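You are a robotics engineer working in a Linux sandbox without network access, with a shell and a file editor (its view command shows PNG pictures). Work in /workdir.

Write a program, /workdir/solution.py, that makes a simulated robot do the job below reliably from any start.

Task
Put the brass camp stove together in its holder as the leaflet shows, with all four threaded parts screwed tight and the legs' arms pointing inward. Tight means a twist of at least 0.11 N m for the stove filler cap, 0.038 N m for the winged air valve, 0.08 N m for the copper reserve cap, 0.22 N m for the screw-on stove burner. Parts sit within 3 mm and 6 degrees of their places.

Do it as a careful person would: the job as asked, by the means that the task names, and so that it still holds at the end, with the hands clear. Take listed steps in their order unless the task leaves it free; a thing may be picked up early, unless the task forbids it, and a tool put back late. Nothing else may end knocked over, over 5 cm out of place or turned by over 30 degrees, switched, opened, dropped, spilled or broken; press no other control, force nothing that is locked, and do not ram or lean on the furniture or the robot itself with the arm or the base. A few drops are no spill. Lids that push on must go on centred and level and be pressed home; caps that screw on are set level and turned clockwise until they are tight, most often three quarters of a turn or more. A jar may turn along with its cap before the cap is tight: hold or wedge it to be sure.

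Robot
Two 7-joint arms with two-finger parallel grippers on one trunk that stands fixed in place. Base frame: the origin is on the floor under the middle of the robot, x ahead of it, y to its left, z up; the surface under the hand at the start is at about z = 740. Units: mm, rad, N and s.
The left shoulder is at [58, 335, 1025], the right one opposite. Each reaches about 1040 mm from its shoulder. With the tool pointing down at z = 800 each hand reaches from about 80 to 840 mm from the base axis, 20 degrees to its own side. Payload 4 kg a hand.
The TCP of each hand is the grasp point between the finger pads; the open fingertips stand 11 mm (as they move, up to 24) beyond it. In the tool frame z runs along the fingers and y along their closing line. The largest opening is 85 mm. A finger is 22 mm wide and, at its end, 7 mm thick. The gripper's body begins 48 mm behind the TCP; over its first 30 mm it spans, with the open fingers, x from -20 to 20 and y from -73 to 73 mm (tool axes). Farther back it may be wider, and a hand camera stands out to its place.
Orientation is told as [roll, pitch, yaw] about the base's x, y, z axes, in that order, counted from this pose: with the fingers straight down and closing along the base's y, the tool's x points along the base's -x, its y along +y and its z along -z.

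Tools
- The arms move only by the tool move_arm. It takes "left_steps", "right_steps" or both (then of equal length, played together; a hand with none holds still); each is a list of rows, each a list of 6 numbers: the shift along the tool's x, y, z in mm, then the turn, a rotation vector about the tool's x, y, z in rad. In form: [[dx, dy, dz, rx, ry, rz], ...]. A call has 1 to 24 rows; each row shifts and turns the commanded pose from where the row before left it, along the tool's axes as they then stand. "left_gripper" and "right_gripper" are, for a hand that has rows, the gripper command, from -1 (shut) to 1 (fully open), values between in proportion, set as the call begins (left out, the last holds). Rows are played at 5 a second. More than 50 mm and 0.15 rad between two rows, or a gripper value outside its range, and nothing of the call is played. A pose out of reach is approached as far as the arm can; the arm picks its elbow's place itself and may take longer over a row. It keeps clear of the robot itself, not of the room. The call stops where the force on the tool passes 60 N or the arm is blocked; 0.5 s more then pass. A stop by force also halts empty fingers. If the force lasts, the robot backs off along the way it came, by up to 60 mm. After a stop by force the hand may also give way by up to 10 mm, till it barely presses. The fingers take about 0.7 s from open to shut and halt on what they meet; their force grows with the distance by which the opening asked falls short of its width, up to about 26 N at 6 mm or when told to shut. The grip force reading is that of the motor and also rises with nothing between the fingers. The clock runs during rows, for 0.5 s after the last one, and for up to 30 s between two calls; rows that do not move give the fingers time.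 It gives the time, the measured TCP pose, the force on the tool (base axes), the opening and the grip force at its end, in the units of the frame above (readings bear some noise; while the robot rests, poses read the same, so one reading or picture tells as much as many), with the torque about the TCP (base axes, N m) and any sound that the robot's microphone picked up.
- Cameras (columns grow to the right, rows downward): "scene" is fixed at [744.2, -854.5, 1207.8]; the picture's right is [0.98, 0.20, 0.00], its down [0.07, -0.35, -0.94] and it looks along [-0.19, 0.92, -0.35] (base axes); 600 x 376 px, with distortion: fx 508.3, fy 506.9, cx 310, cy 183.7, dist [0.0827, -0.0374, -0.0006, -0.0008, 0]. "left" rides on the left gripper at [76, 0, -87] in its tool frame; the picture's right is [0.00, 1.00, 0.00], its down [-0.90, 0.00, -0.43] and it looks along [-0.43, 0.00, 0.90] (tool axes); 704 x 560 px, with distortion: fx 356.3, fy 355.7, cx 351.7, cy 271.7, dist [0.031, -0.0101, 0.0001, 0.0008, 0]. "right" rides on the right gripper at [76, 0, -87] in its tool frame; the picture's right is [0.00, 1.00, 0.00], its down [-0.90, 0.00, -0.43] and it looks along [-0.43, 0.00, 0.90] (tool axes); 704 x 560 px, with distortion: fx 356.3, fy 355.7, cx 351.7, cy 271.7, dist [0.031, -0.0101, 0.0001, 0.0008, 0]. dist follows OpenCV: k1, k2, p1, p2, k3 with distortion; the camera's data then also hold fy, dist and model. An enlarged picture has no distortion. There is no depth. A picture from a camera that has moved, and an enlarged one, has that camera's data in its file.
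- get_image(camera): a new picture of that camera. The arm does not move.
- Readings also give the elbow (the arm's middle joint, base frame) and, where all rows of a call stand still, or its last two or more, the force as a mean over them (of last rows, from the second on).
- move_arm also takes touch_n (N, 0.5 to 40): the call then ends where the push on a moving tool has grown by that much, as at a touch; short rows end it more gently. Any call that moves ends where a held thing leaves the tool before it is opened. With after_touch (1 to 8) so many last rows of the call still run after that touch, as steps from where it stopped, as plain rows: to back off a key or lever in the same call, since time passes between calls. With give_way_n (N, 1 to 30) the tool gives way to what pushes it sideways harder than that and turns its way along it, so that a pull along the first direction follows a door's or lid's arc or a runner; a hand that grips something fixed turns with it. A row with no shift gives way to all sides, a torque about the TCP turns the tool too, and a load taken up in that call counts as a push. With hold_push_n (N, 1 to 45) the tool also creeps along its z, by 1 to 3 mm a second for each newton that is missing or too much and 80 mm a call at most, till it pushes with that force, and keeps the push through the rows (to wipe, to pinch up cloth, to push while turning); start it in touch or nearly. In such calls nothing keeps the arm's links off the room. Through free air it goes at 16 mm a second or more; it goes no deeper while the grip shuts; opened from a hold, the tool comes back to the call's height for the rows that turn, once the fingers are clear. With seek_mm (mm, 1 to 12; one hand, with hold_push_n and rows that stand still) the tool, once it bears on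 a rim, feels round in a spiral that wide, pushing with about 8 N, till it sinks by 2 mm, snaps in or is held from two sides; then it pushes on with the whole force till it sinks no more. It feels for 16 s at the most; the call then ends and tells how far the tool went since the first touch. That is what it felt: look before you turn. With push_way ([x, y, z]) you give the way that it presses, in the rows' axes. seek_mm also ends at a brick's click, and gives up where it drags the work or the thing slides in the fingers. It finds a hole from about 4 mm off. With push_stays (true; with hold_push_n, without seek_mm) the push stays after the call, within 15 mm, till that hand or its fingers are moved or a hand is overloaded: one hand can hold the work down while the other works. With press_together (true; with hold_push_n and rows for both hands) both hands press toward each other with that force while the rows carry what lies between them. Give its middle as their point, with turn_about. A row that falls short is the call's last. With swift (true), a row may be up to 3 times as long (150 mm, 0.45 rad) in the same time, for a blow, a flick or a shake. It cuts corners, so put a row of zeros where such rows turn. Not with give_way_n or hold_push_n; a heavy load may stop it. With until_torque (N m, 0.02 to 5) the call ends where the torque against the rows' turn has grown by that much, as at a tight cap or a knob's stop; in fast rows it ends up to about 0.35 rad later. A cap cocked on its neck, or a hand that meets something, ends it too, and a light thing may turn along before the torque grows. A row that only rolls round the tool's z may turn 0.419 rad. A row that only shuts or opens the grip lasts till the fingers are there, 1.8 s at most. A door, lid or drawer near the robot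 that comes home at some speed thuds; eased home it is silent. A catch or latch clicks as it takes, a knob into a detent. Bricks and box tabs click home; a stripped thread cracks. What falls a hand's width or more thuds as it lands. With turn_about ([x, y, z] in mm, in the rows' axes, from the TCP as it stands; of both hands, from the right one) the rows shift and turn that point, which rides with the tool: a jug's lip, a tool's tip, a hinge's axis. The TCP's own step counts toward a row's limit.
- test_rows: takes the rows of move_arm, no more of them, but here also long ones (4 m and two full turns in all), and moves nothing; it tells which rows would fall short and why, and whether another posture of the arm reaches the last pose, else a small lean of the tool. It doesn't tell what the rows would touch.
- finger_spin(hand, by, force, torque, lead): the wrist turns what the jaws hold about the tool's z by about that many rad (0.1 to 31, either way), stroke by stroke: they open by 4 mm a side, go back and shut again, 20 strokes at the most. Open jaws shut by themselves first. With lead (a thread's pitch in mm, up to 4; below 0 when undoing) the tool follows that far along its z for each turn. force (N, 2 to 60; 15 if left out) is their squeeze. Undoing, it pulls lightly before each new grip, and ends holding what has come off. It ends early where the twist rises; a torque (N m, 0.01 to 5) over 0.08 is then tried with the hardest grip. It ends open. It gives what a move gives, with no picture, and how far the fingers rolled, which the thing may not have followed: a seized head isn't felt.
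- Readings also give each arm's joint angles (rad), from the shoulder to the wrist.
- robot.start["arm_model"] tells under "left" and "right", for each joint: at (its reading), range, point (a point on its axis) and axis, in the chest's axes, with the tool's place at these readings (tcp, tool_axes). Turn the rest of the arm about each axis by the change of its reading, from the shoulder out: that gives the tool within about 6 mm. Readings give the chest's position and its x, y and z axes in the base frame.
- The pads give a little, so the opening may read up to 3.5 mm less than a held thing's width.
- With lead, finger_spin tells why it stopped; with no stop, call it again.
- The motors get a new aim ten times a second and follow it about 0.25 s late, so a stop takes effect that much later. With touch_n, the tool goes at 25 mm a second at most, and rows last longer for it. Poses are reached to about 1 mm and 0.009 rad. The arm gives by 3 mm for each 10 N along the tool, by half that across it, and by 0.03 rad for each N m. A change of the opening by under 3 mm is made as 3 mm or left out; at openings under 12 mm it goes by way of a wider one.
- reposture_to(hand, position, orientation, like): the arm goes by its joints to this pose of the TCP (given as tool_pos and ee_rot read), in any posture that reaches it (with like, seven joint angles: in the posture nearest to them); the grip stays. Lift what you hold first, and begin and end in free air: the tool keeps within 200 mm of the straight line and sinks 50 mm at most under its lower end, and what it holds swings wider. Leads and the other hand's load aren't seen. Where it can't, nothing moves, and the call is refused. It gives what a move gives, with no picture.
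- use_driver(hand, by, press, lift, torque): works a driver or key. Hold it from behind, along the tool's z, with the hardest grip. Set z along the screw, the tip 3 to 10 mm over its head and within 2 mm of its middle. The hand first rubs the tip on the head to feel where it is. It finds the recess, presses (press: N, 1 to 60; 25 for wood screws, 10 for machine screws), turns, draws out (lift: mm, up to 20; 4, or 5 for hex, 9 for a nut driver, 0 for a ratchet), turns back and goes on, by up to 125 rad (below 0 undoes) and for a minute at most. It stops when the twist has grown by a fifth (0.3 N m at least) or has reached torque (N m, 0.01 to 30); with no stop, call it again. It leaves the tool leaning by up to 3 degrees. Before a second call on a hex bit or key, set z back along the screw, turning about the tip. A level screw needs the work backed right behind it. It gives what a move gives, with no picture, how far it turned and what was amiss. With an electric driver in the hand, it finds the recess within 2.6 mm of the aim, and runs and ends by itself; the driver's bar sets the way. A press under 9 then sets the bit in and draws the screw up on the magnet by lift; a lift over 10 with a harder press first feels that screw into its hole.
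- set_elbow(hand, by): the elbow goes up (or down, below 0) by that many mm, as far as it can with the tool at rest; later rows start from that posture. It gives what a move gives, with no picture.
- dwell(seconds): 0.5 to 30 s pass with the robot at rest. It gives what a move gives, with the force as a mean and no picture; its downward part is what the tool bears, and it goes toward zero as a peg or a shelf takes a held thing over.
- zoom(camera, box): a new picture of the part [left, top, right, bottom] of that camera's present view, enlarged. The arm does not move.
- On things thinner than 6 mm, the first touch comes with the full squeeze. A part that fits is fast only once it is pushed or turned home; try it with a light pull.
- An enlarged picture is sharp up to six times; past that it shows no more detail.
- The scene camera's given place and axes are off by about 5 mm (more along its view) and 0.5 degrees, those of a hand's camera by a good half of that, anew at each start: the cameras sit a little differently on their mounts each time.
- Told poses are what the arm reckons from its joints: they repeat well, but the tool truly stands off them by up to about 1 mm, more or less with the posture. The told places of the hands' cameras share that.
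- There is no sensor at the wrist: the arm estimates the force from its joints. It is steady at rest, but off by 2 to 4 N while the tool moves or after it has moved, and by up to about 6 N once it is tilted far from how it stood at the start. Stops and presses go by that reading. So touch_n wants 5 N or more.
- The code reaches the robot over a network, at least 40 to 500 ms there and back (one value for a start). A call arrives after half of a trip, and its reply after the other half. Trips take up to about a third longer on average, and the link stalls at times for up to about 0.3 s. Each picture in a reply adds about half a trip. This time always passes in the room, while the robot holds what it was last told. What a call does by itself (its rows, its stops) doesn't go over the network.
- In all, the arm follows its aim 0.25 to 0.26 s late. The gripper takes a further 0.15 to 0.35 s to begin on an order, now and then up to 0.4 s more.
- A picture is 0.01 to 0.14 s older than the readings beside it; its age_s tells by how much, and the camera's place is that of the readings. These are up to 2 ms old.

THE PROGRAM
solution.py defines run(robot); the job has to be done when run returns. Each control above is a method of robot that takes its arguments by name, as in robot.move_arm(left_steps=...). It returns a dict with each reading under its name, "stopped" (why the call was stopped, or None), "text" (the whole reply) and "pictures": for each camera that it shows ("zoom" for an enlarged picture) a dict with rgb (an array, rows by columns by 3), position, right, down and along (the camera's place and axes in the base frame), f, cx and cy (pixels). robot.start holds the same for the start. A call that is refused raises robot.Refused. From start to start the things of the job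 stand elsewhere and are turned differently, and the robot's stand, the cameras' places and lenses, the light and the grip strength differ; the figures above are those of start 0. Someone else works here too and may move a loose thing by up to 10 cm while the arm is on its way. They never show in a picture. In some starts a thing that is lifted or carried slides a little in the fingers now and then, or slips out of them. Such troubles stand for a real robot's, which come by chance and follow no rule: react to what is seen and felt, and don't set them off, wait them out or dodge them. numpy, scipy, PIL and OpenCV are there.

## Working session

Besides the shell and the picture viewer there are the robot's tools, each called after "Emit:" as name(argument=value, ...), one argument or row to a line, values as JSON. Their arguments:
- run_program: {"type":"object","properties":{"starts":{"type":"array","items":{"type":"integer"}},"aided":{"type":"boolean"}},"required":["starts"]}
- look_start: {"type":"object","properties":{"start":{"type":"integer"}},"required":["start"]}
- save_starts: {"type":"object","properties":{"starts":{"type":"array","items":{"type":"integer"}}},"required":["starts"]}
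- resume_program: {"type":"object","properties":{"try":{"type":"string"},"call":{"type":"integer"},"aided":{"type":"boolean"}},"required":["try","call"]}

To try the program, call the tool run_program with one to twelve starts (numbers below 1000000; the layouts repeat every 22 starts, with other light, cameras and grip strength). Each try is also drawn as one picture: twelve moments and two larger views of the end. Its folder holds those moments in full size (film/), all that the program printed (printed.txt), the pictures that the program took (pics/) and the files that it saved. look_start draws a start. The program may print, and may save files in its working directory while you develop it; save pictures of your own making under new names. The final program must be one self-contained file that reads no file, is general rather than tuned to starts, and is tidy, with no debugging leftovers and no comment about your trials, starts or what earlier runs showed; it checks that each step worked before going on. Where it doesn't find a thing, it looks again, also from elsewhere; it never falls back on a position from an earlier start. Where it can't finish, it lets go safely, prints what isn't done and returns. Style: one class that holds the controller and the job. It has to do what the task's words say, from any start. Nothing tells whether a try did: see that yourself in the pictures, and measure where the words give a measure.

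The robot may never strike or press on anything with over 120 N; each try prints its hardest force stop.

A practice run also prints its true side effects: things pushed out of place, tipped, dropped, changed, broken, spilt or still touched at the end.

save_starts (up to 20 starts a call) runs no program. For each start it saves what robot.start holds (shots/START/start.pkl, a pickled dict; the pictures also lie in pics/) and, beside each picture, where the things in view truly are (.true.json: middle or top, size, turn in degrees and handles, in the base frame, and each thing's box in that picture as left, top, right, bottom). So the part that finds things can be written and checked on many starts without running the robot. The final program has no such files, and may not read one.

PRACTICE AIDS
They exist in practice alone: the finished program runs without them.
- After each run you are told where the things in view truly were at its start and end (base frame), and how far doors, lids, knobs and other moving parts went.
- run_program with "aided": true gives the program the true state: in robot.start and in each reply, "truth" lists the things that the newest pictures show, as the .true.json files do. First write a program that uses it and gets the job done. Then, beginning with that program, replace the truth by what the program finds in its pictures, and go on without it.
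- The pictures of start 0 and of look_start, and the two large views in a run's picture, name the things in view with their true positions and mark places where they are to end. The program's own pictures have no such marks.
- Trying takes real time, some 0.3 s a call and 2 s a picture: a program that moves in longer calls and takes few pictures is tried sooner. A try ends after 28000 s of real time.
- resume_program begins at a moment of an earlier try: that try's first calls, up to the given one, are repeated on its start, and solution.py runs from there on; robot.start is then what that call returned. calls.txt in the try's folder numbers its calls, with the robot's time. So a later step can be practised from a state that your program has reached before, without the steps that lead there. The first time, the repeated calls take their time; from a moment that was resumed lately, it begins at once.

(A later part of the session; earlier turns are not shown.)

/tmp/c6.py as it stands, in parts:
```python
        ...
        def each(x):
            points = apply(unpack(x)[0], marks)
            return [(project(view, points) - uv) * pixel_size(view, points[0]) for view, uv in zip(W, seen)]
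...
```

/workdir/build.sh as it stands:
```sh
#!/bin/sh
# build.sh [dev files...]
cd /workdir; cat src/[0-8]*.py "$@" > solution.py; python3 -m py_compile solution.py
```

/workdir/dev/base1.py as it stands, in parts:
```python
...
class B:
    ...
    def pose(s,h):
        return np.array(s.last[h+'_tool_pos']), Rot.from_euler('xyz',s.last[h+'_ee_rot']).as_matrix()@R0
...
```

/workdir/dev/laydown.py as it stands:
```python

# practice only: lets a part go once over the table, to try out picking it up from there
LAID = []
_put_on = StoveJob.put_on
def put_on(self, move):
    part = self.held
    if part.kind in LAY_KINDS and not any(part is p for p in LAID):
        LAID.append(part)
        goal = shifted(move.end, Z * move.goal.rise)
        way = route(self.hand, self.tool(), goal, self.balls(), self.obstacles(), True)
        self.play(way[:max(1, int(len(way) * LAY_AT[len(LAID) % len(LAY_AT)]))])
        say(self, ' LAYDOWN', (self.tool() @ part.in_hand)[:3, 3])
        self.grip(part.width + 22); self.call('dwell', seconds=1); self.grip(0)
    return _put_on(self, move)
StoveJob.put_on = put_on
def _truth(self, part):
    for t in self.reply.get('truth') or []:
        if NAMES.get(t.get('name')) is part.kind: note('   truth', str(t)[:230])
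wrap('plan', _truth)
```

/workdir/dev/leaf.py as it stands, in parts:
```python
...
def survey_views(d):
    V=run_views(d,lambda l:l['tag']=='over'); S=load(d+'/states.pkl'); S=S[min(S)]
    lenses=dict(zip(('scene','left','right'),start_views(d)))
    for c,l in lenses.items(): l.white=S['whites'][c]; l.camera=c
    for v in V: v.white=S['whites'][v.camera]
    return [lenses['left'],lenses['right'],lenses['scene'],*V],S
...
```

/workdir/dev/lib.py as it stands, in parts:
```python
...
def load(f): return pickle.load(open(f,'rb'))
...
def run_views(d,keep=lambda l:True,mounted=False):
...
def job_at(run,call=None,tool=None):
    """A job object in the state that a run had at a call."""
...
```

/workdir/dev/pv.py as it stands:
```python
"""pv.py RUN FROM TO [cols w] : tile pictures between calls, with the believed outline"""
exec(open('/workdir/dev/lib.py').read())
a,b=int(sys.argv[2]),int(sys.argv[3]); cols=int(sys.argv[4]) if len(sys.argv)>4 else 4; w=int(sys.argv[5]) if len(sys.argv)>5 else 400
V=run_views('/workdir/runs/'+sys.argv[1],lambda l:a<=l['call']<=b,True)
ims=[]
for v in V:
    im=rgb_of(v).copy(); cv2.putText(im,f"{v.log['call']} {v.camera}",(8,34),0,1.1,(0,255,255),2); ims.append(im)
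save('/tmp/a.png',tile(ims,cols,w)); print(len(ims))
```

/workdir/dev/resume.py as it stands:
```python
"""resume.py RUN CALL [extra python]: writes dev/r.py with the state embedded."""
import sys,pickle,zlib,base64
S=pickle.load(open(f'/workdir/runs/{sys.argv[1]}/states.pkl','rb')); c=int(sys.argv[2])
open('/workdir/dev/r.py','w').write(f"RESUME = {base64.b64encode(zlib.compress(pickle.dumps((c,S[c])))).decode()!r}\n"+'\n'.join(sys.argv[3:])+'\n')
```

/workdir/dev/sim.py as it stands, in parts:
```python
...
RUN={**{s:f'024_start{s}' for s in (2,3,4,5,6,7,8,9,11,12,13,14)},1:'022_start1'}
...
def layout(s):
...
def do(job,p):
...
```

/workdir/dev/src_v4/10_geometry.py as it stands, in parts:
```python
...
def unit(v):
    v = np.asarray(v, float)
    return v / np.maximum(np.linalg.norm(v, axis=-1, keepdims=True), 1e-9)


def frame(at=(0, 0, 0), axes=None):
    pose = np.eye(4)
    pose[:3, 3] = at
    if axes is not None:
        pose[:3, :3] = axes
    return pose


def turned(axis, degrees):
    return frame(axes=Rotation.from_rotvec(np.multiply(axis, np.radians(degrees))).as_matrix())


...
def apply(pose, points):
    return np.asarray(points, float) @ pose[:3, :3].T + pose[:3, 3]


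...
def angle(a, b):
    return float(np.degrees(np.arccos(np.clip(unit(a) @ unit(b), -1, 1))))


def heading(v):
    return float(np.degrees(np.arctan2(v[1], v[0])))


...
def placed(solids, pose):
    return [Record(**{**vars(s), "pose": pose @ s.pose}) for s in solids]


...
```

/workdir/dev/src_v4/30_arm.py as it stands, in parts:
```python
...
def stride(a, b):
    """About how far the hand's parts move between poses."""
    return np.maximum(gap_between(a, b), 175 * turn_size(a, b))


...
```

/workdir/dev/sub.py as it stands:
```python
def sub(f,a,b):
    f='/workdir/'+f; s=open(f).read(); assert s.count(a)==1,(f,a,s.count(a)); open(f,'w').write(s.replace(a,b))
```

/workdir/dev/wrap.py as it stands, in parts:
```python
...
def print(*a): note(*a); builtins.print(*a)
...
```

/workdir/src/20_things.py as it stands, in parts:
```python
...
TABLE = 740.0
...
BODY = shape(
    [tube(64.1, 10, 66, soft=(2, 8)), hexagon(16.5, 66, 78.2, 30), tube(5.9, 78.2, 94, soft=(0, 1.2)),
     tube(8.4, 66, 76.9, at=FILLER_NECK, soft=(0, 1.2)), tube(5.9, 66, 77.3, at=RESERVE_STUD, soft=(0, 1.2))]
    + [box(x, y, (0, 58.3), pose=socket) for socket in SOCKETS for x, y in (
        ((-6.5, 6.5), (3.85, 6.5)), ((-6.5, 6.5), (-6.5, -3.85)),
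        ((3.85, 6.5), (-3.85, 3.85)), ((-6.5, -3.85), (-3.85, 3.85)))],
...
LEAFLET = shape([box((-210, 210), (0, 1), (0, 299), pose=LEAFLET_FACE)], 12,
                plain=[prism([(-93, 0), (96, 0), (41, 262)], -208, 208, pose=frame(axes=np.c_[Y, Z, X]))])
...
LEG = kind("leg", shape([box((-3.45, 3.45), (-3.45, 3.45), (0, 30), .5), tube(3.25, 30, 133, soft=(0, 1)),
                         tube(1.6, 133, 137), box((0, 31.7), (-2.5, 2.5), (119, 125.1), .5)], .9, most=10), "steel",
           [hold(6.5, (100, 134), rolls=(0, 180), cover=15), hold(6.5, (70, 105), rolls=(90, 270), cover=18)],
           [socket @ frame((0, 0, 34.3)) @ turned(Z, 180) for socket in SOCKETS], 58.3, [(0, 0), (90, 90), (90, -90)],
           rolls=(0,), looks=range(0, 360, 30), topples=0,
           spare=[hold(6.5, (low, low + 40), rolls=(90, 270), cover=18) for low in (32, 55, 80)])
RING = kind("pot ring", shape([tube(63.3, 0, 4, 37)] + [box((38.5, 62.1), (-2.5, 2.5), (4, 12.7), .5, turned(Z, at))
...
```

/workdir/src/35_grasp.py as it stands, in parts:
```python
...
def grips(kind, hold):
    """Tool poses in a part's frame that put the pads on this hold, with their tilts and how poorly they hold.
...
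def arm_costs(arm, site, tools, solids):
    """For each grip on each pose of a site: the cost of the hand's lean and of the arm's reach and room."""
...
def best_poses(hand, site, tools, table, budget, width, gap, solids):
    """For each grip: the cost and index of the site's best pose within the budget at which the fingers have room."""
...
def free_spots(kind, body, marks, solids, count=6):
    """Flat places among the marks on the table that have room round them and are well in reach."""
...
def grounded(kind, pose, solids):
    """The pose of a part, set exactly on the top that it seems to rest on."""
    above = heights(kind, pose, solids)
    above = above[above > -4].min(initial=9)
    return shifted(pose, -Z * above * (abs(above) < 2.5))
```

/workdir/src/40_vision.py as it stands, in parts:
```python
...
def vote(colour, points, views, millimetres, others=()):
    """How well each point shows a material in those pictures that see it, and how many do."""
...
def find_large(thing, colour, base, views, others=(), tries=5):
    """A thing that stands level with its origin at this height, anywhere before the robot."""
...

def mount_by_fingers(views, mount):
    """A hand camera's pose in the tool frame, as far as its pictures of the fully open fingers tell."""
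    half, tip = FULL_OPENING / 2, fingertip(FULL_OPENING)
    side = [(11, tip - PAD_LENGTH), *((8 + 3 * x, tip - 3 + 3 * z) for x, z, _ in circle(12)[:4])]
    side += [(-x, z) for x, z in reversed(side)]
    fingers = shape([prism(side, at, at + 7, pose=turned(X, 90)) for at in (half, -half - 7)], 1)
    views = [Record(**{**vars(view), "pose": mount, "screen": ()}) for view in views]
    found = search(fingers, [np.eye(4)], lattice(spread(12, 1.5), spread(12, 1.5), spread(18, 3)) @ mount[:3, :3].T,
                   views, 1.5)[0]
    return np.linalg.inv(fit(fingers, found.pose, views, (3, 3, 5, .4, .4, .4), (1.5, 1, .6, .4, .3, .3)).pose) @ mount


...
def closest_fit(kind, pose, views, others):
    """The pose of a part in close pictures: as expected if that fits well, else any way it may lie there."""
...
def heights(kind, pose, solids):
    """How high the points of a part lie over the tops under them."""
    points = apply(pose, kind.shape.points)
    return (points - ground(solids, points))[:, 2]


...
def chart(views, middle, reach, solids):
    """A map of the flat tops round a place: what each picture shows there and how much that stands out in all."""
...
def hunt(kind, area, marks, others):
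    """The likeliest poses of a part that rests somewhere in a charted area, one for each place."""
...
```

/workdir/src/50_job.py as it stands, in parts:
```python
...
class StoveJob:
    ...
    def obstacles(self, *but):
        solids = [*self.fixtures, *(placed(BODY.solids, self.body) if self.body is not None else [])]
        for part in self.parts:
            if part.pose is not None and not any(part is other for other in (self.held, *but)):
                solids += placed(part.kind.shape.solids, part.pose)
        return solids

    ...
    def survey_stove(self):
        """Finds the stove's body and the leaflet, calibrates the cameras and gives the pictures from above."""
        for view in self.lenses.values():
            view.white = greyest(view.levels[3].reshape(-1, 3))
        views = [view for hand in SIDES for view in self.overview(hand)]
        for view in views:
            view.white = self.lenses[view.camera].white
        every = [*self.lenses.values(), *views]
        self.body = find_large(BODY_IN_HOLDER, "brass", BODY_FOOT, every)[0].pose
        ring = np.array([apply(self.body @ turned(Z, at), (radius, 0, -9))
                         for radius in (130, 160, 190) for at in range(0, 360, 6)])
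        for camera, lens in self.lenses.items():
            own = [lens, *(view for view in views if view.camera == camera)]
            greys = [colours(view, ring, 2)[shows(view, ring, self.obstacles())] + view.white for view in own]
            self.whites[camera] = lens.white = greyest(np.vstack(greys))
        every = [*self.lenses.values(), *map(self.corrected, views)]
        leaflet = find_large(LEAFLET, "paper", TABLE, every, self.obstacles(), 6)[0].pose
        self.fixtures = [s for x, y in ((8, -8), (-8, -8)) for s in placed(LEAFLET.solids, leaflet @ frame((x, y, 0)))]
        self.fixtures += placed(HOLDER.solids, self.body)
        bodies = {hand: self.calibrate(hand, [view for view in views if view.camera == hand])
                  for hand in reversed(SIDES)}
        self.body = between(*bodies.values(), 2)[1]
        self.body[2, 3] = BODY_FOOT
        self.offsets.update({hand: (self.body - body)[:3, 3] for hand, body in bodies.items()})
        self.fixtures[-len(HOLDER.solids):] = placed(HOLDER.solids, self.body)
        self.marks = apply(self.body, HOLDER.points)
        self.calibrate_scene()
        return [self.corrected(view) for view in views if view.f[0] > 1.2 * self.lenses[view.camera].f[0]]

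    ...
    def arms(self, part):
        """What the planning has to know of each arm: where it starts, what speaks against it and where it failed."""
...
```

View /tmp/a.png

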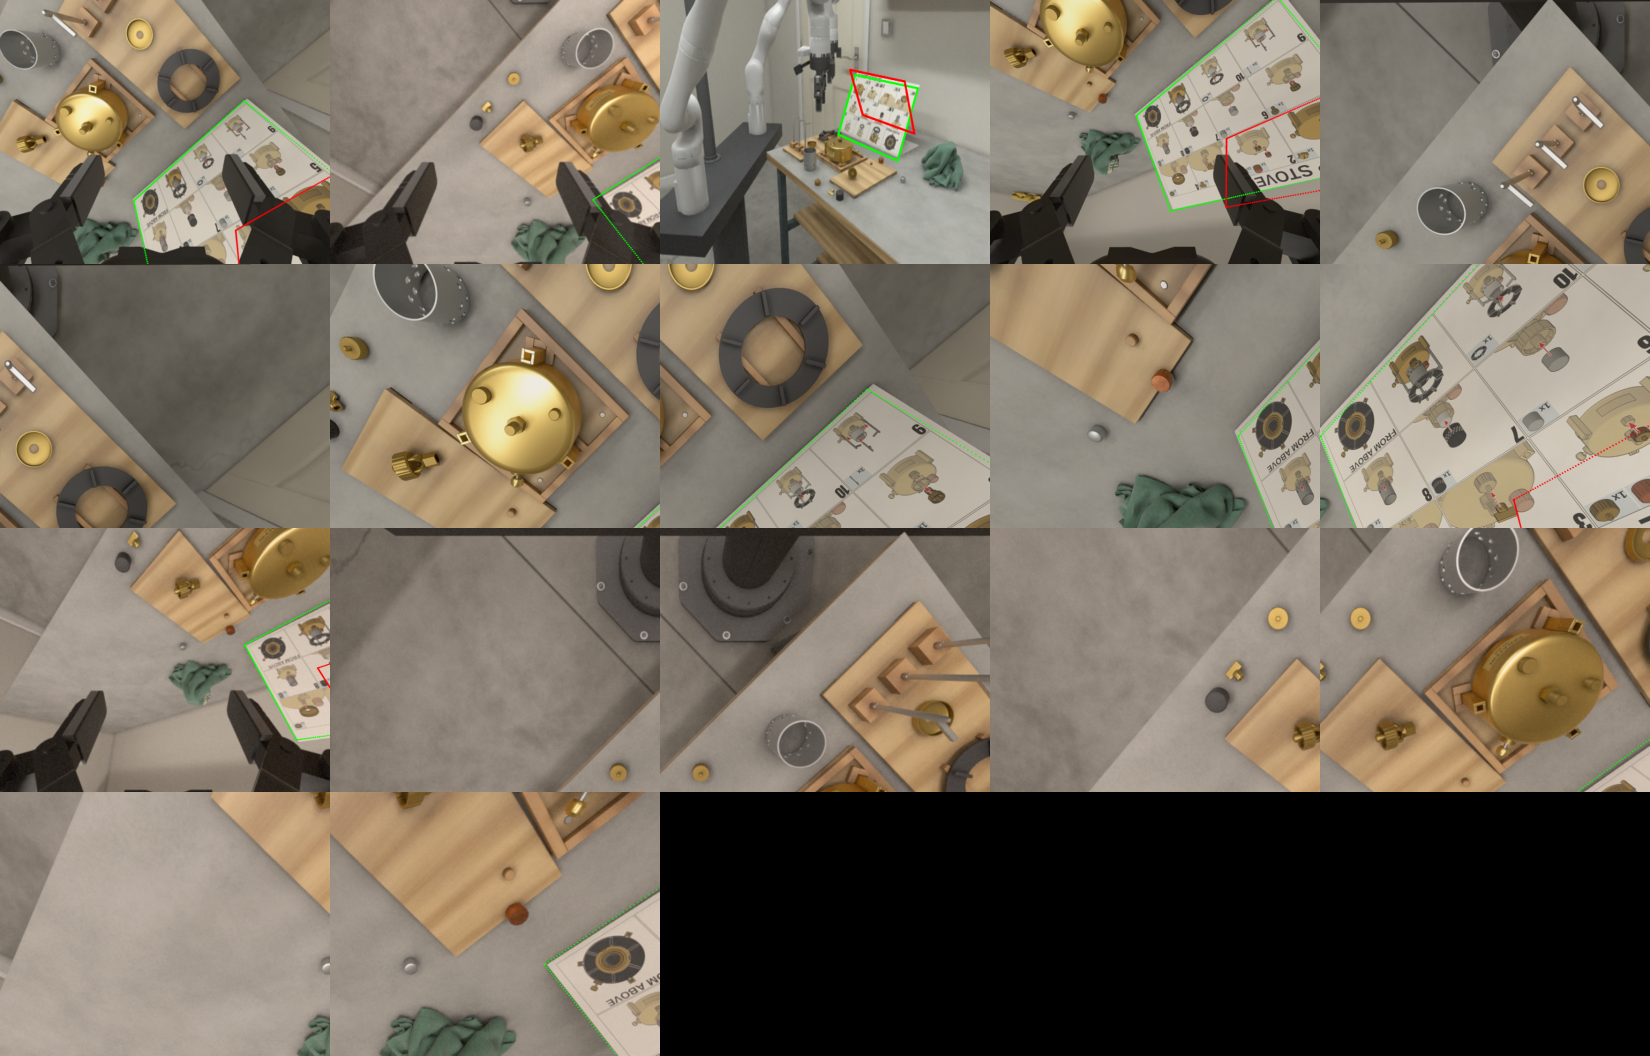

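```bash
cd /workdir; export OMP_NUM_THREADS=1 OPENBLAS_NUM_THREADS=1; cat > /tmp/e2.py <<'EOF'
import sys; sys.path.insert(0,'/tmp')
from sub import sub
sub('src/40_vision.py','''def mount_by_fingers(views, mount):
''','''def find_leaflet(views, others):
    """The leaflet's pose: of the likely ones that with most paper just inside its outline and least just outside."""
    border = LEAFLET.points
    inward = unit(LEAFLET.middle - border)

    def framing(found):
        inside, outside = (vote("paper", apply(found.pose, border + inward * by), views, 4, others) for by in (12, -20))
        return inside[0].sum() / (inside[1].sum() + 50) - outside[0].sum() / (outside[1].sum() + 1)

    return max(find_large(LEAFLET, "paper", TABLE, views, others, 6), key=lambda each: framing(each) + each.score).pose


def mount_by_fingers(views, mount):
''')
sub('src/50_job.py','''        leaflet = find_large(LEAFLET, "paper", TABLE, every, self.obstacles(), 6)[0].pose
''','''        leaflet = find_leaflet(every, self.obstacles())
''')
EOF
python3 /tmp/e2.py; cat > /tmp/lf4.py <<'EOF'
exec(open('/workdir/dev/leaf.py').read().split("if __name__")[0])
border = LEAFLET.points; inward = unit(LEAFLET.middle - border)
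for r in sys.argv[1:]:
    d='/workdir/runs/'+r; V,S=survey_views(d); O=placed(BODY.solids,S['body'])
    F=find_large(LEAFLET,'paper',TABLE,V,O,6)
    for f in F:
        a,b=(vote("paper", apply(f.pose, border + inward * by), V, 4, O) for by in (12, -20))
        f.a,f.b=a[0].sum()/(a[1].sum()+50),b[0].sum()/(b[1].sum()+1); f.k=f.a-f.b+f.score
    F.sort(key=lambda f:-f.k); keep=[]
    for f in F:
        if all(stride(f.pose,g.pose)>25 for g in keep): keep.append(f)
    print(r.ljust(12),*[f"{f.pose[:2,3].round().astype(int)} {heading(f.pose[:3,0]):.0f} {f.k:.2f}({f.a:.2f} {f.b:.2f}) |" for f in keep[:3]],flush=True)
EOF
R=$(cd runs; ls -d 024_* 025_* 031_*); A=$(echo $R | tr ' ' '\n' | awk 'NR%2==0'); B=$(echo $R | tr ' ' '\n' | awk 'NR%2==1'); (timeout 560 python3 /tmp/lf4.py $A > /tmp/l1.txt 2>&1 &) ; timeout 560 python3 /tmp/lf4.py $B > /tmp/l2.txt 2>&1; sleep 10; sort /tmp/l1.txt /tmp/l2.txt
```

```text
024_start11  [881 179] -47 0.97(0.73 0.11) | [955 100] -47 0.50(0.54 0.28) | [846 221] -44 0.46(0.43 0.19) |
024_start12  [853 224] -46 0.89(0.71 0.23) | [896 180] -46 0.67(0.61 0.28) | [833 245] -46 0.58(0.55 0.30) |
024_start13  [753 263] -51 1.13(0.80 0.11) | [813 309] 129 0.40(0.54 0.42) | [1015  258] 47 0.32(0.43 0.29) |
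024_start14  [838 151] -46 1.09(0.80 0.06) | [762 230] -47 0.64(0.54 0.16) | [890 108] -43 0.57(0.54 0.17) |
024_start2   [793 189] -39 0.97(0.79 0.21) | [729 241] -39 0.71(0.58 0.15) | [847 144] -39 0.65(0.66 0.27) |
024_start3   [785 272] -38 0.93(0.81 0.24) | [717 325] -38 0.65(0.64 0.23) | [841 229] -38 0.56(0.59 0.27) |
024_start4   [876 273] -46 1.01(0.79 0.13) | [821 331] -46 0.72(0.57 0.11) | [914 360] 133 0.38(0.52 0.42) |
024_start5   [766  31] -92 0.83(0.86 0.38) | [774 215] -94 0.52(0.68 0.38) | [837  37] 107 0.35(0.70 0.63) |
024_start6   [829 297] -35 0.89(0.73 0.15) | [805 315] -35 0.63(0.59 0.21) | [1028  318] 47 0.35(0.60 0.43) |
024_start7   [872 315] -42 1.07(0.76 0.09) | [806 372] -41 0.73(0.59 0.13) | [901 289] -41 0.67(0.56 0.20) |
024_start8   [821 342] -61 1.00(0.79 0.16) | [871 250] -61 0.52(0.60 0.30) | [898 390] 118 0.38(0.61 0.58) |
024_start9   [919 286] -44 0.97(0.72 0.08) | [891 325] -48 0.52(0.44 0.12) | [818 386] -45 0.46(0.41 0.21) |
025_start11  [880 178] -47 1.08(0.75 0.07) | [906 150] -47 0.62(0.54 0.20) | [847 213] -47 0.61(0.47 0.16) |
025_start15  [894 257] -46 1.00(0.76 0.10) | [832 320] -46 0.71(0.58 0.11) | [793 361] -46 0.45(0.42 0.19) |
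025_start16  [769 279] -42 1.06(0.78 0.18) | [850 205] -42 0.65(0.62 0.33) | [881 178] -42 0.45(0.50 0.32) |
025_start17  [851  -5] -98 1.00(0.78 0.12) | [897  -5] 103 0.44(0.62 0.50) | [863   2] 74 0.40(0.64 0.54) |
025_start18  [795 367] -56 0.96(0.75 0.10) | [874 422] 124 0.32(0.48 0.42) | [899 387] 122 0.30(0.50 0.48) |
025_start19  [755 319] -41 0.79(0.70 0.20) | [782 341] -50 0.52(0.71 0.41) | [837 258] -38 0.34(0.52 0.35) |
025_start25  [784 275] -39 1.01(0.81 0.24) | [714 331] -39 0.77(0.67 0.20) | [814 251] -39 0.59(0.63 0.36) |
025_start26  [873 274] -45 1.13(0.79 0.08) | [822 326] -45 0.80(0.55 0.10) | [938 319] 137 0.47(0.58 0.46) |
025_start28  [821 292] -35 1.09(0.77 0.06) | [746 344] -35 0.71(0.58 0.10) | [855 268] -35 0.61(0.53 0.19) |
025_start35  [755 263] -50 1.01(0.71 0.09) | [824 330] 129 0.35(0.52 0.45) | [841 308] 130 0.29(0.49 0.43) |
025_start36  [834 148] -46 1.09(0.80 0.07) | [862 120] -46 0.66(0.56 0.19) | [793 133] 98 0.49(0.54 0.38) |
025_start7   [872 315] -42 1.07(0.77 0.06) | [805 373] -41 0.72(0.60 0.12) | [900 289] -41 0.66(0.57 0.18) |
031_start44  [795 255] -50 1.06(0.76 0.08) | [727 339] -50 0.68(0.59 0.24) | [879 322] 128 0.36(0.55 0.49) |
031_start45  [764 317] -33 1.00(0.73 0.08) | [829 275] -33 0.75(0.63 0.14) | [705 356] -33 0.70(0.51 0.10) |
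031_start46  [791 188] -39 0.78(0.71 0.25) | [801 199] -48 0.48(0.63 0.35) | [828 158] -39 0.45(0.58 0.34) |
031_start47  [789 272] -39 0.81(0.82 0.34) | [857 340] 142 0.30(0.56 0.59) |
031_start48  [870 275] -46 0.93(0.75 0.15) | [797 350] -44 0.57(0.57 0.22) | [871 422] -137 0.44(0.63 0.40) |
031_start49  [766  30] -92 0.94(0.85 0.33) | [769 103] -92 0.60(0.65 0.33) | [776 238] -93 0.47(0.62 0.39) |
031_start50  [822 296] -35 1.12(0.84 0.09) | [733 359] -35 0.63(0.60 0.24) | [851 287] -29 0.44(0.53 0.32) |
031_start52  [821 341] -61 0.94(0.76 0.16) | [786 404] -61 0.64(0.57 0.20) | [874 246] -61 0.51(0.55 0.23) |
031_start53  [920 282] -45 1.04(0.77 0.08) | [882 320] -45 0.62(0.50 0.14) | [1009  313] 134 0.48(0.58 0.47) |
031_start54  [781 301] -41 1.02(0.81 0.16) | [727 348] -41 0.76(0.62 0.18) | [810 276] -41 0.57(0.58 0.29) |
031_start56  [854 228] -45 1.04(0.80 0.10) | [885 212] -40 0.47(0.52 0.30) | [939 281] 136 0.34(0.60 0.50) |
031_start57  [757 264] -50 0.92(0.74 0.18) | [808 329] 129 0.28(0.57 0.53) | [784 357] 131 0.24(0.53 0.55) |
```

```bash
cd /workdir; export OMP_NUM_THREADS=1 OPENBLAS_NUM_THREADS=1; cat > /tmp/hl.py <<'EOF'
exec(open('/workdir/dev/lib.py').read())
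job=job_at('025_start19',805); part=job.parts[8]; part.pose=None
leaf=frame((756,320,740))@turned(Z,-42)
job.fixtures[:4]=[s for x, y in ((8, -8), (-8, -8)) for s in placed(LEAFLET.solids, leaf @ frame((x, y, 0)))]
O=job.obstacles(part)
if len(sys.argv)>1: LEG.rests=eval(sys.argv[1])
for calls,mid,reach in (((835,841),np.array([460,122,740.]),200),((881,916),apply(job.body,(20,-30,0))*[1,1,0]+Z*740,470)):
    V=run_views('/workdir/runs/032_start19',lambda l:calls[0]<=l['call']<=calls[1],True); t=time.time()
    F=hunt(LEG,chart(V,mid,reach,O),job.marks,O)
    print(len(V),[(apply(f.pose,Z*68).round().astype(int).tolist(),round(angle(f.pose[:3,2],Z)),round(f.score,2),round(f.promise,2)) for f in F],round(time.time()-t))
    V=run_views('/workdir/runs/032_start19',lambda l:919<=l['call']<=925,True)
    for f in F:
        if np.linalg.norm(apply(f.pose,Z*68)[:2]-(408,179))<50:
            g=closest_fit(LEG,f.pose,V,O); print('  close',apply(g.pose,Z*68),angle(g.pose[:3,2],Z),g.pose[2,0],g.score,round(time.time()-t))
EOF
python3 /tmp/hl.py > /tmp/o1 & python3 /tmp/hl.py '[(0,0),(90,90),(90,-90),(76,0),(90,-180)]'; wait; cat /tmp/o1
```

```text
3 [([411, 178, 769], 79, np.float64(0.42), np.float64(0.35)), ([334, 220, 807], 21, np.float64(0.37), np.float64(0.29)), ([625, 249, 755], 91, np.float64(0.34), np.float64(0.25)), ([538, 173, 765], 97, np.float64(0.27), np.float64(0.22))] 45
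  close [410.87 176.49 771.55] 76.17337381403128 -0.9607470770377843 0.5304196566844596 45
12 [([411, 176, 772], 76, np.float64(0.58), np.float64(0.47)), ([436, 144, 759], 87, np.float64(0.3), np.float64(0.25)), ([259, 178, 742], 89, np.float64(0.29), np.float64(0.23)), ([548, 310, 753], 90, np.float64(0.26), np.float64(0.21))] 91
  close [410.72 176.52 771.67] 76.04412305775128 -0.970481098025663 0.581705460520521 91
  close [442.26 146.09 760.09] 92.54215183242319 0.2382982632585092 0.21139313845761254 102
3 [([334, 220, 807], 21, np.float64(0.37), np.float64(0.29)), ([612, 240, 756], 89, np.float64(0.34), np.float64(0.27)), ([437, 146, 764], 90, np.float64(0.25), np.float64(0.21)), ([449, 136, 756], 92, np.float64(0.26), np.float64(0.19))] 23
  close [440.5  143.74 761.04] 93.43966691954245 0.3270492405785972 0.24642998199015678 29
12 [([436, 144, 759], 86, np.float64(0.33), np.float64(0.28)), ([288, 208, 743], 90, np.float64(0.28), np.float64(0.22)), ([632, -16, 753], 91, np.float64(0.3), np.float64(0.21)), ([656, 10, 750], 90, np.float64(0.41), np.float64(0.2))] 51
  close [442.68 146.45 759.92] 92.53665598710326 0.19865781920768433 0.20223630454885144 59
```

```bash
cd /workdir; export OMP_NUM_THREADS=1 OPENBLAS_NUM_THREADS=1; cat > /tmp/e3.py <<'EOF'
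import sys; sys.path.insert(0,'/tmp')
from sub import sub
sub('src/20_things.py','''58.3, [(0, 0), (90, 90), (90, -90)],
           rolls=(0,), looks=range(0, 360, 30), topples=0,
''','''58.3,
           [(0, 0), (90, 90), (90, -90), (90, -180), (76, 0)], rolls=(0,), looks=range(0, 360, 30), topples=0,
''')
sub('src/40_vision.py','TABLE, views, others, 6), key','TABLE, views, others, 8), key')
EOF
python3 /tmp/e3.py; cat dev/sim.py; cat > /tmp/pl.py <<'EOF'
exec(open('/workdir/dev/sim.py').read().split("if __name__")[0])
job=job_at('025_start19',805); part=job.parts[8]
for p in job.parts: p.failures=[]
leaf=frame((756,320,740))@turned(Z,-42)
job.fixtures[:4]=[s for x, y in ((8, -8), (-8, -8)) for s in placed(LEAFLET.solids, leaf @ frame((x, y, 0)))]
part.pose=None; O=job.obstacles(part)
V=run_views('/workdir/runs/032_start19',lambda l:919<=l['call']<=925,True)
guess=frame((411,176,772))@turned(Z,132)@turned(Y,76)@frame((0,0,-68))
g=closest_fit(LEG,guess,V,O); print(g.score,g.pose); part.pose=g.pose; pickle.dump(g.pose,open('/tmp/legpose.pkl','wb'))
print(do(job,part))
EOF
python3 /tmp/pl.py
```

```text
"""sim.py LAYOUT[:SEED] ... : plans the whole job without a robot"""
exec(open('/workdir/dev/lib.py').read())
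np.set_printoptions(precision=0)
RUN={**{s:f'024_start{s}' for s in (2,3,4,5,6,7,8,9,11,12,13,14)},1:'022_start1'}
for d in sorted(glob.glob('/workdir/runs/*/states.pkl')):
    r=d.split('/')[-2]
    if int(r[:3])>24:
        S=load(d); c=[c for c in sorted(S) if all(p['pose'] is not None for p in S[c]['parts'])]
        if c and c[0]<260: RUN[int(r.split('start')[1])%22]=(r,c[0])
def layout(s):
    if isinstance(RUN[s],tuple): job=job_at(*RUN[s])
    else:
        S=load(f'/workdir/runs/{RUN[s]}/states.pkl'); job=job_at(RUN[s],min(S))
        for t in truths(s):
            k=NAMES.get(t['name'])
            if k and k is not LEG:
                p=job.parts[ORDER.index(k)]; c=np.array(t['centre'])
                if p.pose is None or np.linalg.norm(apply(p.pose,k.shape.middle)-c)>6 or abs(angle(p.pose[:3,2],Z)-t['tilt'])>12:
                    o=job.obstacles(p); C=[frame(c)@turned(Z,w)@turned(Y,t['tilt'])@turned(Z,90*(k is VALVE))@frame(-k.shape.middle) for w in range(0,360,10)]
                    p.pose=max(C,key=lambda P:distance(o,apply(P,k.shape.points[::5])).min())
    for p in job.parts: p.failures=[]; p.lain=[]; p.done=False
    job.held=None; job.tools={h:parking(h) for h in SIDES}; job.tool=lambda:job.tools[job.hand]; job.T=0; job.rows_=0
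    def travel(goal):
        job.aim=goal; t=time.time(); w=route(job.hand,job.tool(),goal,job.balls(),job.obstacles(),bool(job.held)); job.T+=time.time()-t
        if w is None: pickle.dump((job.hand,job.tool(),goal,job.balls(),[vars(s) for s in job.obstacles()],bool(job.held)),open(f'/tmp/fail{len(glob.glob("/tmp/fail*"))}.pkl','wb'))
        if w is None: raise RuntimeError('no way'+(' loaded' if job.held else ''))
        job.way=np.array([job.tool(),*w]); job.rows_+=len(w); job.tools[job.hand]=goal
    job.travel=travel; job.look=lambda *a:None; job._open=60
    return job
def scatter(job,p,rng):
    k=p.kind; o=job.obstacles(p)
    while True:
        a=rng.uniform(); at=a*p.pose[:3,3]+(1-a)*job.body[:3,3]+rng.normal(0,55,3); rest=k.rests[rng.integers(len(k.rests))]
        if k is WINDSHIELD and rest[0]==15: continue
        P=frame(ground(o,at[None])[0])@turned(Z,rng.uniform(0,360))@resting(k,*rest); pts=apply(P,k.shape.points)
        if distance(o,pts+Z*.5).min()>0 and np.ptp(ground(o,pts)[:,2])==0 and distance([Record(**{**vars(x),'bore':0}) for x in o],pts+Z).min()>0: p.pose=P; return
def look(job,p):
    k=p.kind; m=apply(p.pose,k.shape.middle); job.use(job.handiest(m))
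    n=len(list(job.look_round(m+lattice((-.4,.4),(-.4,.4),[.2])*k.size,k.size+22,k.size+np.array([85,130,175]),2,[p],axis=Z if k is LEG else p.pose[:3,2])))
    return '' if n==2 else f'LOOKS{n} '
def do(job,p):
    k=p.kind; out=f'{k.name[:7]:7s} t{angle(p.pose[:3,2],Z):3.0f} '
    for i in range(7):
        out+=look(job,p); t=time.time(); q=p; m=job.plan(p)
        if m is None and hasattr(job,'make_room'):
            r=job.make_room(p)
            if r: out+=r; continue
        if m is None: p.pose=job.body@p.seat; return out+f'NOGRASP {time.time()-t:.0f}s',False
        out+=f"| {m.hand[0]} c{m.cost:.0f} w{m.width:.0f} g{m.gap} {angle(-m.tool[:3,2],Z):.0f}/{angle(-m.end[:3,2],Z):.0f}>{'S' if m.goal.final else str(round(angle(m.place[:3,2],Z)))+'^'*int(heights(k,m.place,job.fixtures).min()>2)} {time.time()-t:.0f}s "
        try:
            job.use(m.hand); job._open=m.width+2*m.gap; job.travel(m.tool@BACK); job._open=m.width
            p.in_hand=np.linalg.inv(m.end)@m.place; job.held=p; job.tools[job.hand]=shifted(m.tool,Z*32)
            job.travel(shifted(m.end,Z*(m.goal.rise if m.goal.final else 28))); out+=f'n{len(job.way)} h{job.way[:,2,3].max()-TABLE:.0f} '
            job.held=None; job.tools[job.hand]=m.end@BACK; job._open=m.width+2*m.gap; p.lain.append(p.pose)
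        except RuntimeError as e:
            out+=f'FAIL {e} '; p.failures.append((job.hand,job.aim))
            if job.held: job.held=None; job.tools[job.hand]=m.tool@BACK
            continue
        if m.goal.final:
            p.pose=job.body@p.seat; p.done=True; return out,True
        p.pose=m.place
        if angle(m.place[:3,2],Z)<=k.topples: p.pose=frame(ground(job.fixtures,m.place[None,:3,3])[0])@turned(Z,heading(m.place[:3,0]))
    p.pose=job.body@p.seat
    return out[:170]+'LOOP',False
if __name__=='__main__':
  for a in sys.argv[1:]:
    s,*seed=map(int,a.split(':')); job=layout(s); t=time.time(); rng=np.random.default_rng([s,*seed])
    for p in job.parts:
        if seed: scatter(job,p,rng)
        out,ok=do(job,p)
        if not ok or 'FAIL' in out or 'LOOKS' in out or (not seed and (out.count('|')>1 or ' g3' in out)): print(a,out,flush=True)
    print(a,f'total {time.time()-t:.0f}s routes {job.T:.0f}s rows {job.rows_}',flush=True)
0.5819987957360945 [[ -0.  -1.  -1. 455.]
 [  0.  -1.   1. 127.]
 [ -1.  -0.   0. 755.]
 [  0.   0.   0.   1.]]Traceback (most recent call last):
  File "/tmp/pl.py", line 10, in <module>
    print(do(job,part))
          ~~^^^^^^^^^^
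  File "<string>", line 44, in do
  File "<string>", line 38, in look
  File "/workdir/src/50_job.py", line 115, in use
    self.travel(parking(self.hand))
    ~~~~~~~~~~~^^^^^^^^^^^^^^^^^^^^
  File "/workdir/src/50_job.py", line 91, in travel
    joints = self.reply[self.hand + "_joint angles"]
             ^^^^^^^^^^
AttributeError: 'StoveJob' object has no attribute 'reply'
```

```bash
cd /workdir; export OMP_NUM_THREADS=1 OPENBLAS_NUM_THREADS=1; cat > /tmp/pl.py <<'EOF'
exec(open('/workdir/dev/sim.py').read().split("if __name__")[0])
RUN[19]=('025_start19',805); job=layout(19); part=job.parts[8]
for p in job.parts[:8]: p.done=True
leaf=frame((756,320,740))@turned(Z,-42)
job.fixtures[:4]=[s for x, y in ((8, -8), (-8, -8)) for s in placed(LEAFLET.solids, leaf @ frame((x, y, 0)))]
part.pose=load('/tmp/legpose.pkl')
print(do(job,part))
EOF
python3 /tmp/pl.py
```

```text
('leg     t 76 | r c151 w6 g6 1/75>S 7s n28 h302 ', True)
```

```bash
cd /workdir; python3 dev/resume.py 025_start19 805 'LAY_KINDS=[LEG]; LAY_AT=[.3,.5,.6]; TIME_LIMIT=4000; STOP_AT_SETBACK=14; UNTIL=11' 'def FIX(job): job.fixtures[:4]=[s for x, y in ((8, -8), (-8, -8)) for s in placed(LEAFLET.solids, frame((756,320,740))@turned(Z,-42) @ frame((x, y, 0)))]'; ./build.sh dev/wrap.py dev/laydown.py dev/r.py
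```

```text
(no output)
```

Emit:
resume_program(
  try="025_start19",
  call=805,
  aided=true,
)

```text
start 19: the program ran to its end; ended at 2437 s after 376 calls; force stops 0; side effects: none; picture: runs/033_start19/film.png
truly, at the start (base frame, mm): spirit cup middle [410.0, 160.0, 758.0], turned 57.0 degrees; inner flame cap middle [845.0, -94.0, 749.0], turned 81.0 degrees; black outer flame cap middle [588.0, -233.0, 752.0], turned -50.0 degrees; stove windshield middle [435.0, -30.0, 775.0], turned 47.0 degrees; stove leg middle [331.0, 150.0, 820.0], turned -133.0 degrees; stove leg middle [367.0, 116.0, 820.0], turned -133.0 degrees; stove leg middle [404.0, 82.0, 820.0], turned -133.0 degrees; iron pot ring middle [496.0, 253.0, 768.0], turned -43.0 degrees; stove filler cap middle [489.0, -151.0, 751.0], turned -176.0 degrees; winged air valve middle [553.0, -206.0, 746.0], turned -43.0 degrees; copper reserve cap middle [761.0, 28.0, 761.0], turned 40.0 degrees; screw-on stove burner middle [630.0, -106.0, 769.0], turned 100.0 degrees; brass stove body middle [575.0, 57.0, 796.0], turned -45.0 degrees; stove frame board middle [434.0, 187.0, 756.0], turned -43.0 degrees; stove leaflet middle [754.0, 318.0, 873.0], turned -42.0 degrees; stove burner board middle [681.0, -79.0, 751.0], turned -43.0 degrees
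truly, at the end (base frame, mm): black outer flame cap middle [565.0, 56.0, 882.0], turned -20.0 degrees; stove windshield middle [565.0, 56.0, 850.0], turned 77.0 degrees; stove leg middle [579.0, 2.0, 851.0], turned -75.0 degrees; stove leg middle [512.0, 71.0, 851.0], turned 165.0 degrees; stove leg middle [445.0, 145.0, 757.0], turned -7.0 degrees; iron pot ring middle [496.0, 253.0, 768.0], turned -43.0 degrees; stove filler cap middle [534.0, 24.0, 828.0], turned -174.0 degrees; winged air valve middle [534.0, 24.0, 842.0], turned -151.0 degrees; copper reserve cap middle [554.0, 99.0, 824.0], turned 109.0 degrees; light switch rocker middle [802.0, 660.0, 1193.0], turned to 7.0 degrees (shut -7.0, open 7.0); stove frame board middle [434.0, 187.0, 756.0], turned -43.0 degrees; stove leaflet middle [754.0, 318.0, 873.0], turned -42.0 degrees; door lever middle [609.0, 907.0, 1021.0], turned to -0.0 degrees (shut 0.0, open 40.0)
truly, parts that move: light switch rocker turns from -7 (shut) to 7 (open) degrees: 7 at the start, 7 to 7 on the way, 7 at the end; door lever turns from 0 (shut) to 40 (open) degrees: -0 at the start, -0 to -0 on the way, -0 at the end
Setback with the leg: it slipped in the fingers.
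Setback with the leg: it slipped in the fingers.
Setback with the leg: there is no way to take hold of it.
Setback with the leg: it slipped in the fingers.
Setback with the leg: there is no way to take hold of it.
Setback with the leg: there is no way to take hold of it.
Setback with the leg: there is no way to take hold of it.
Setback with the leg: there is no way to take hold of it.
Setback with the leg: there is no way to take hold of it.
Setback with the leg: there is no way to take hold of it.
Setback with the leg: there is no way to take hold of it.
Setback with the leg: there is no way to take hold of it.
Setback with the leg: there is no way to take hold of it.
Setback with the leg: there is no way to take hold of it.
Stopped: SETBACKS.
Not done: seating the leg, seating the pot ring.
calls 1181 real 1019 sim 2436.6
```

```bash
cd /workdir; grep -v "truth" runs/033_start19/log.txt | grep -v -E '^ *[0-9]+ +[0-9]+  body \[' | cut -c1-150 | head -90
```

```text
 805  1544 == leg real 0
 811  1553  found r [318.7 137.9 752.7] tilt 2.6 moved 1 [2, 0.69, 0.74, 0.89]
 811  1553  plan l seat 0 cost 23 w 6 gap 6 lean 3/0 tip [  0.   0. 100.] 6s
 821  1578  reach: part moved [-0.3  0.3 -0.2] err [-0.7  0.3 -0.2]
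 826  1584  picked 6.4
 827  1593  LAYDOWN [434.6 126.3 869.6]
 828  1594    left_=-0.33177022274325907 [434.7 125.9 993.8] F [ 1.3  2.  -0.4] Mz 0.15 gap 28.8  heard: thud
Setback with the leg: it slipped in the fingers.
 830  1598  RECOVER 0.0 32.1
 832  1601 == leg real 51
hunt leg [([405, 186, 773], 0.49), ([286, -8, 748], 0.41)]
 848  1658  found l [434.7 126.6 756.5] tilt 76.5 moved 1 [2, 0.63, 0.67, 0.96]
 848  1658  plan r seat 0 cost 169 w 6 gap 6 lean 3/80 tip [  4.9  -0.  116.1] 1s
 858  1677  reach: part moved [ 0.2 -0.2  0.3] err [0.4 0.6 0.8]
 860  1680  picked 6.4
 865  1690  held [-0.5  0.1 -0.3] [ 0.1 -0.3 -0. ] 0.46 238
 870  1699    touch=5 [588.5 -31.8 903.9] F [-0.2  1.9  0.9] Mz 0.11 gap 6.4 r15 the force on the tool ch
 870  1699  let go at [ 61.3 -35.3  33.5]
 872  1703 == leg real 175
 879  1712  found r [583.1 -12.4 782.2] tilt 0.5 misfit [ 1.  -1.3  0.5  0.4] [2, 0.64, 0.69, 0.84]
 879  1712 == leg real 182
 885  1722  found r [355.1 103.6 752.5] tilt 2.7 moved 1 [2, 0.64, 0.7, 0.92]
 885  1722  plan r seat 0 cost 15 w 6 gap 6 lean 3/0 tip [ -0.   0. 100.] 0s
 893  1736  reach: part moved [-0.2  0.4  0.2] err [-0.   0.1  0.6]
 896  1740  picked 6.4
 897  1743  LAYDOWN [434.3  87.4 899.5]
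 898  1744    right=-0.33177022274325907 [ 434.3   87.  1023.9] F [-2.   1.5  0.6] Mz -0.11 gap 28.8  heard: thud
Setback with the leg: it slipped in the fingers.
 900  1748  RECOVER 0.0 31.7
 902  1751 == leg real 208
hunt leg [([296, -17, 756], 0.38), ([302, -24, 741], 0.32)]
 920  1812  WEAK r [353.6 -73.8 749.1] tilt 89.4 moved 20 [3, 0.22, 0.23, 0.97]
 929  1838  WEAK r [250.   29.9 746. ] tilt 90.2 moved 143 [3, 0.27, 0.28, 0.96]
 938  1864  WEAK r [428.6  76.6 756.9] tilt 86.9 moved 1 [3, 0.32, 0.34, 0.96]
 947  1890  WEAK r [246.7 167.2 741.7] tilt 91.2 moved 144 [3, 0.26, 0.31, 0.96]
hunt leg [([572, 348, 754], 0.3), ([293, 209, 749], 0.28)]
 995  2015  WEAK l [535.  388.7 748.8] tilt 89.6 moved 124 [3, 0.26, 0.28, 0.8]
1005  2046  WEAK l [231.8 150.5 744.5] tilt 90.1 moved 19 [3, 0.18, 0.19, 0.97]
1014  2072  WEAK l [164.8  84.3 742.2] tilt 91.7 moved 119 [3, 0.13, 0.18, 0.94]
1023  2098  WEAK l [183.5  86.8 759.7] tilt 91.0 moved 132 [3, 0.16, 0.17, 0.97]
1023  2098  no plan
Setback with the leg: there is no way to take hold of it.
1023  2098  RECOVER 12.0 0.1
1023  2098 == leg real 642
1032  2130  WEAK l [428.3  76.1 756.2] tilt 86.4 moved 1 [3, 0.34, 0.36, 0.96]
hunt leg [([413, -65, 768], 0.35), ([483, 117, 767], 0.32)]
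1051  2207  WEAK l [346.7 -37.9 768.6] tilt 85.0 moved 70 [3, 0.09, 0.09, 0.97]
1057  2224  found l [429.1  76.2 756.9] tilt 82.2 moved 1 [2, 0.49, 0.52, 0.96]
1057  2224  plan l seat 0 cost 94 w 6 gap 6 lean 42/40 tip [  2.9   0.  118.2] 1s
1066  2246  reach: part moved [-1.3  0.7  0.2] err [-0.1 -0.5 -0.3]
1068  2249  picked 6.4
1072  2254  held [ 0.3 -0.5 -1.2] [ 0.2 -0.3 -0.2] 0.70 268
1077  2264    touch=5 [485.5  77.  919.6] F [ 0.6  1.7 -0.3] Mz -0.24 gap 6.4 r16 the force on the tool ch
1077  2264  let go at [-61.1 -35.5  34.2]
1079  2267 == leg real 839
1086  2275  found l [496.5  75.5 783.6] tilt 1.3 misfit [1.1 0.1 1.3 0.4] [2, 0.65, 0.7, 0.85]
1086  2275 == leg real 846
1092  2284  found l [391.9  69.9 753.1] tilt 2.7 moved 1 [2, 0.61, 0.66, 0.9]
1092  2284  plan l seat 0 cost 14 w 6 gap 6 lean 3/0 tip [  0.   0. 100.] 0s
1100  2295  reach: part moved [-0.2 -0.3 -0.1] err [-0.1  0.3  0.5]
1105  2302  picked 6.4
1106  2305  LAYDOWN [449.9  80.  876.1]
1107  2306    left_=-0.33177022274325907 [ 450.    79.5 1001.8] F [ 0.7  1.3 -1.7] Mz 0.01 gap 28.8  heard: thud
Setback with the leg: it slipped in the fingers.
1109  2310  RECOVER 0.0 32.1
1111  2313 == leg real 874
hunt leg [([458, 144, 763], 0.45), ([249, 164, 749], 0.3)]
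1126  2363  found l [453.   75.7 755.8] tilt 83.6 moved 0 [2, 0.57, 0.6, 0.96]
1126  2363  no plan
Setback with the leg: there is no way to take hold of it.
1126  2363  RECOVER 12.0 0.0
1126  2363 == leg real 955
1132  2371  found l [453.1  75.8 756.5] tilt 83.7 moved 1 [2, 0.56, 0.59, 0.96]
1132  2371  no plan
Setback with the leg: there is no way to take hold of it.
1132  2371  RECOVER 12.0 0.0
1132  2371 == leg real 960
1138  2379  found l [453.   75.6 756. ] tilt 83.8 moved 0 [2, 0.57, 0.61, 0.96]
1138  2379  no plan
Setback with the leg: there is no way to take hold of it.
1138  2379  RECOVER 12.0 0.0
1138  2379 == leg real 966
1144  2387  found l [453.1  75.6 756. ] tilt 83.6 moved 0 [2, 0.56, 0.59, 0.96]
1144  2387  no plan
Setback with the leg: there is no way to take hold of it.
1144  2387  RECOVER 12.0 0.1
1144  2387 == leg real 972
1150  2394  found l [453.1  75.8 755.9] tilt 83.6 moved 0 [2, 0.57, 0.6, 0.96]
1150  2394  no plan
Setback with the leg: there is no way to take hold of it.
```

View /workdir/runs/033_start19/film.png

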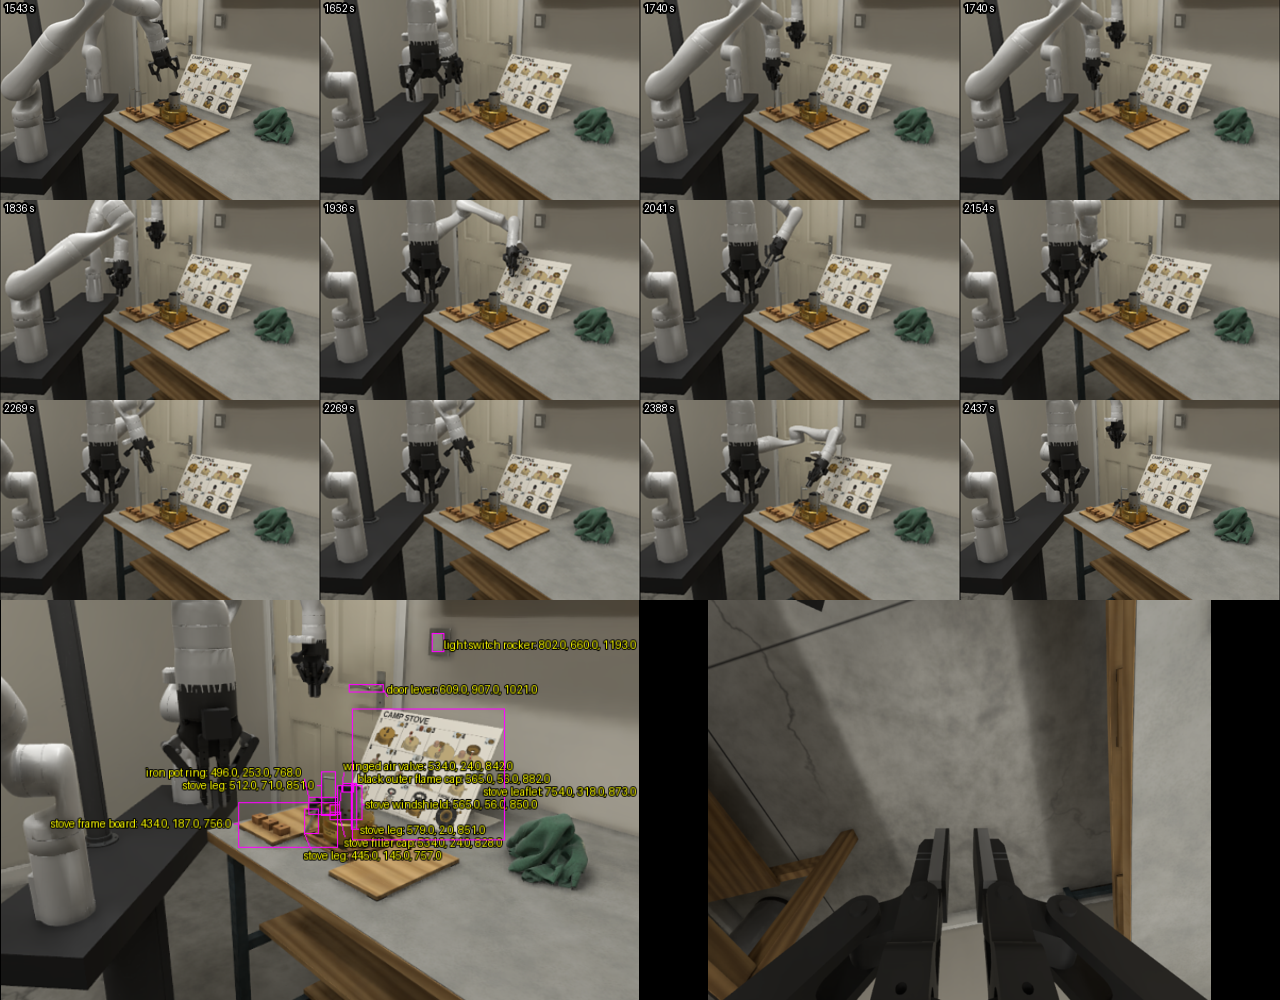

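```bash
cd /workdir; export OMP_NUM_THREADS=1 OPENBLAS_NUM_THREADS=1; python3 dev/pv.py 033_start19 1120 1132 4 420; cat > /tmp/pl2.py <<'EOF'
exec(open('/workdir/dev/sim.py').read().split("if __name__")[0])
np.set_printoptions(precision=2)
def restored(run,call):
    S=load(f'/workdir/runs/{run}/states.pkl')[call]; RUN[99]=(run,call); job=layout(99)
    for p,d in zip(job.parts,S['parts']): p.done=d['done']; p.seat=d['seat']
    return job
if __name__=='__main__':
  job=restored('033_start19',1132); part=job.parts[10]; print(part.pose); print(part.seat[:3,3])
  O=job.obstacles(part); pose=grounded(LEG,part.pose,job.fixtures)
  print('heights',heights(LEG,pose,job.fixtures).min())
  spots=free_spots(LEG,job.body,job.marks,O); print('spots',spots)
  for arm in job.arms(part):
    pick=Record(poses=np.array([pose]),costs=0,rise=30,lean=65)
    for h in LEG.holds+LEG.spare:
        g=h.grips=h.grips or grips(LEG,h); take=arm_costs(arm,pick,g.leaders,O)
        ok=np.flatnonzero(np.isfinite(take[:,0])[g.family]); 
        first=best_poses(arm.hand,pick,g.tools[ok],take[g.family[ok]],np.full(len(ok),400.),h.width,3,O)[0] if len(ok) else []
        print(arm.hand,h.band,len(g.leaders),np.isfinite(take).sum(),np.isfinite(first).sum())
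EOF
python3 /tmp/pl2.py
```

```text
5
[[ -0.9   -0.42   0.07 453.09]
 [  0.11  -0.07   0.99  75.75]
 [ -0.42   0.9    0.11 756.46]
 [  0.     0.     0.     1.  ]]
[ 0.  71.  34.3]
heights 0.0
spots []
left (100, 134) 134 0 0
left (70, 105) 128 43 286
left (32, 72) 134 39 22
left (55, 95) 124 41 198
left (80, 120) 120 43 398
right (100, 134) 134 0 0
right (70, 105) 128 23 196
right (32, 72) 134 26 20
right (55, 95) 124 24 156
right (80, 120) 120 23 262
```

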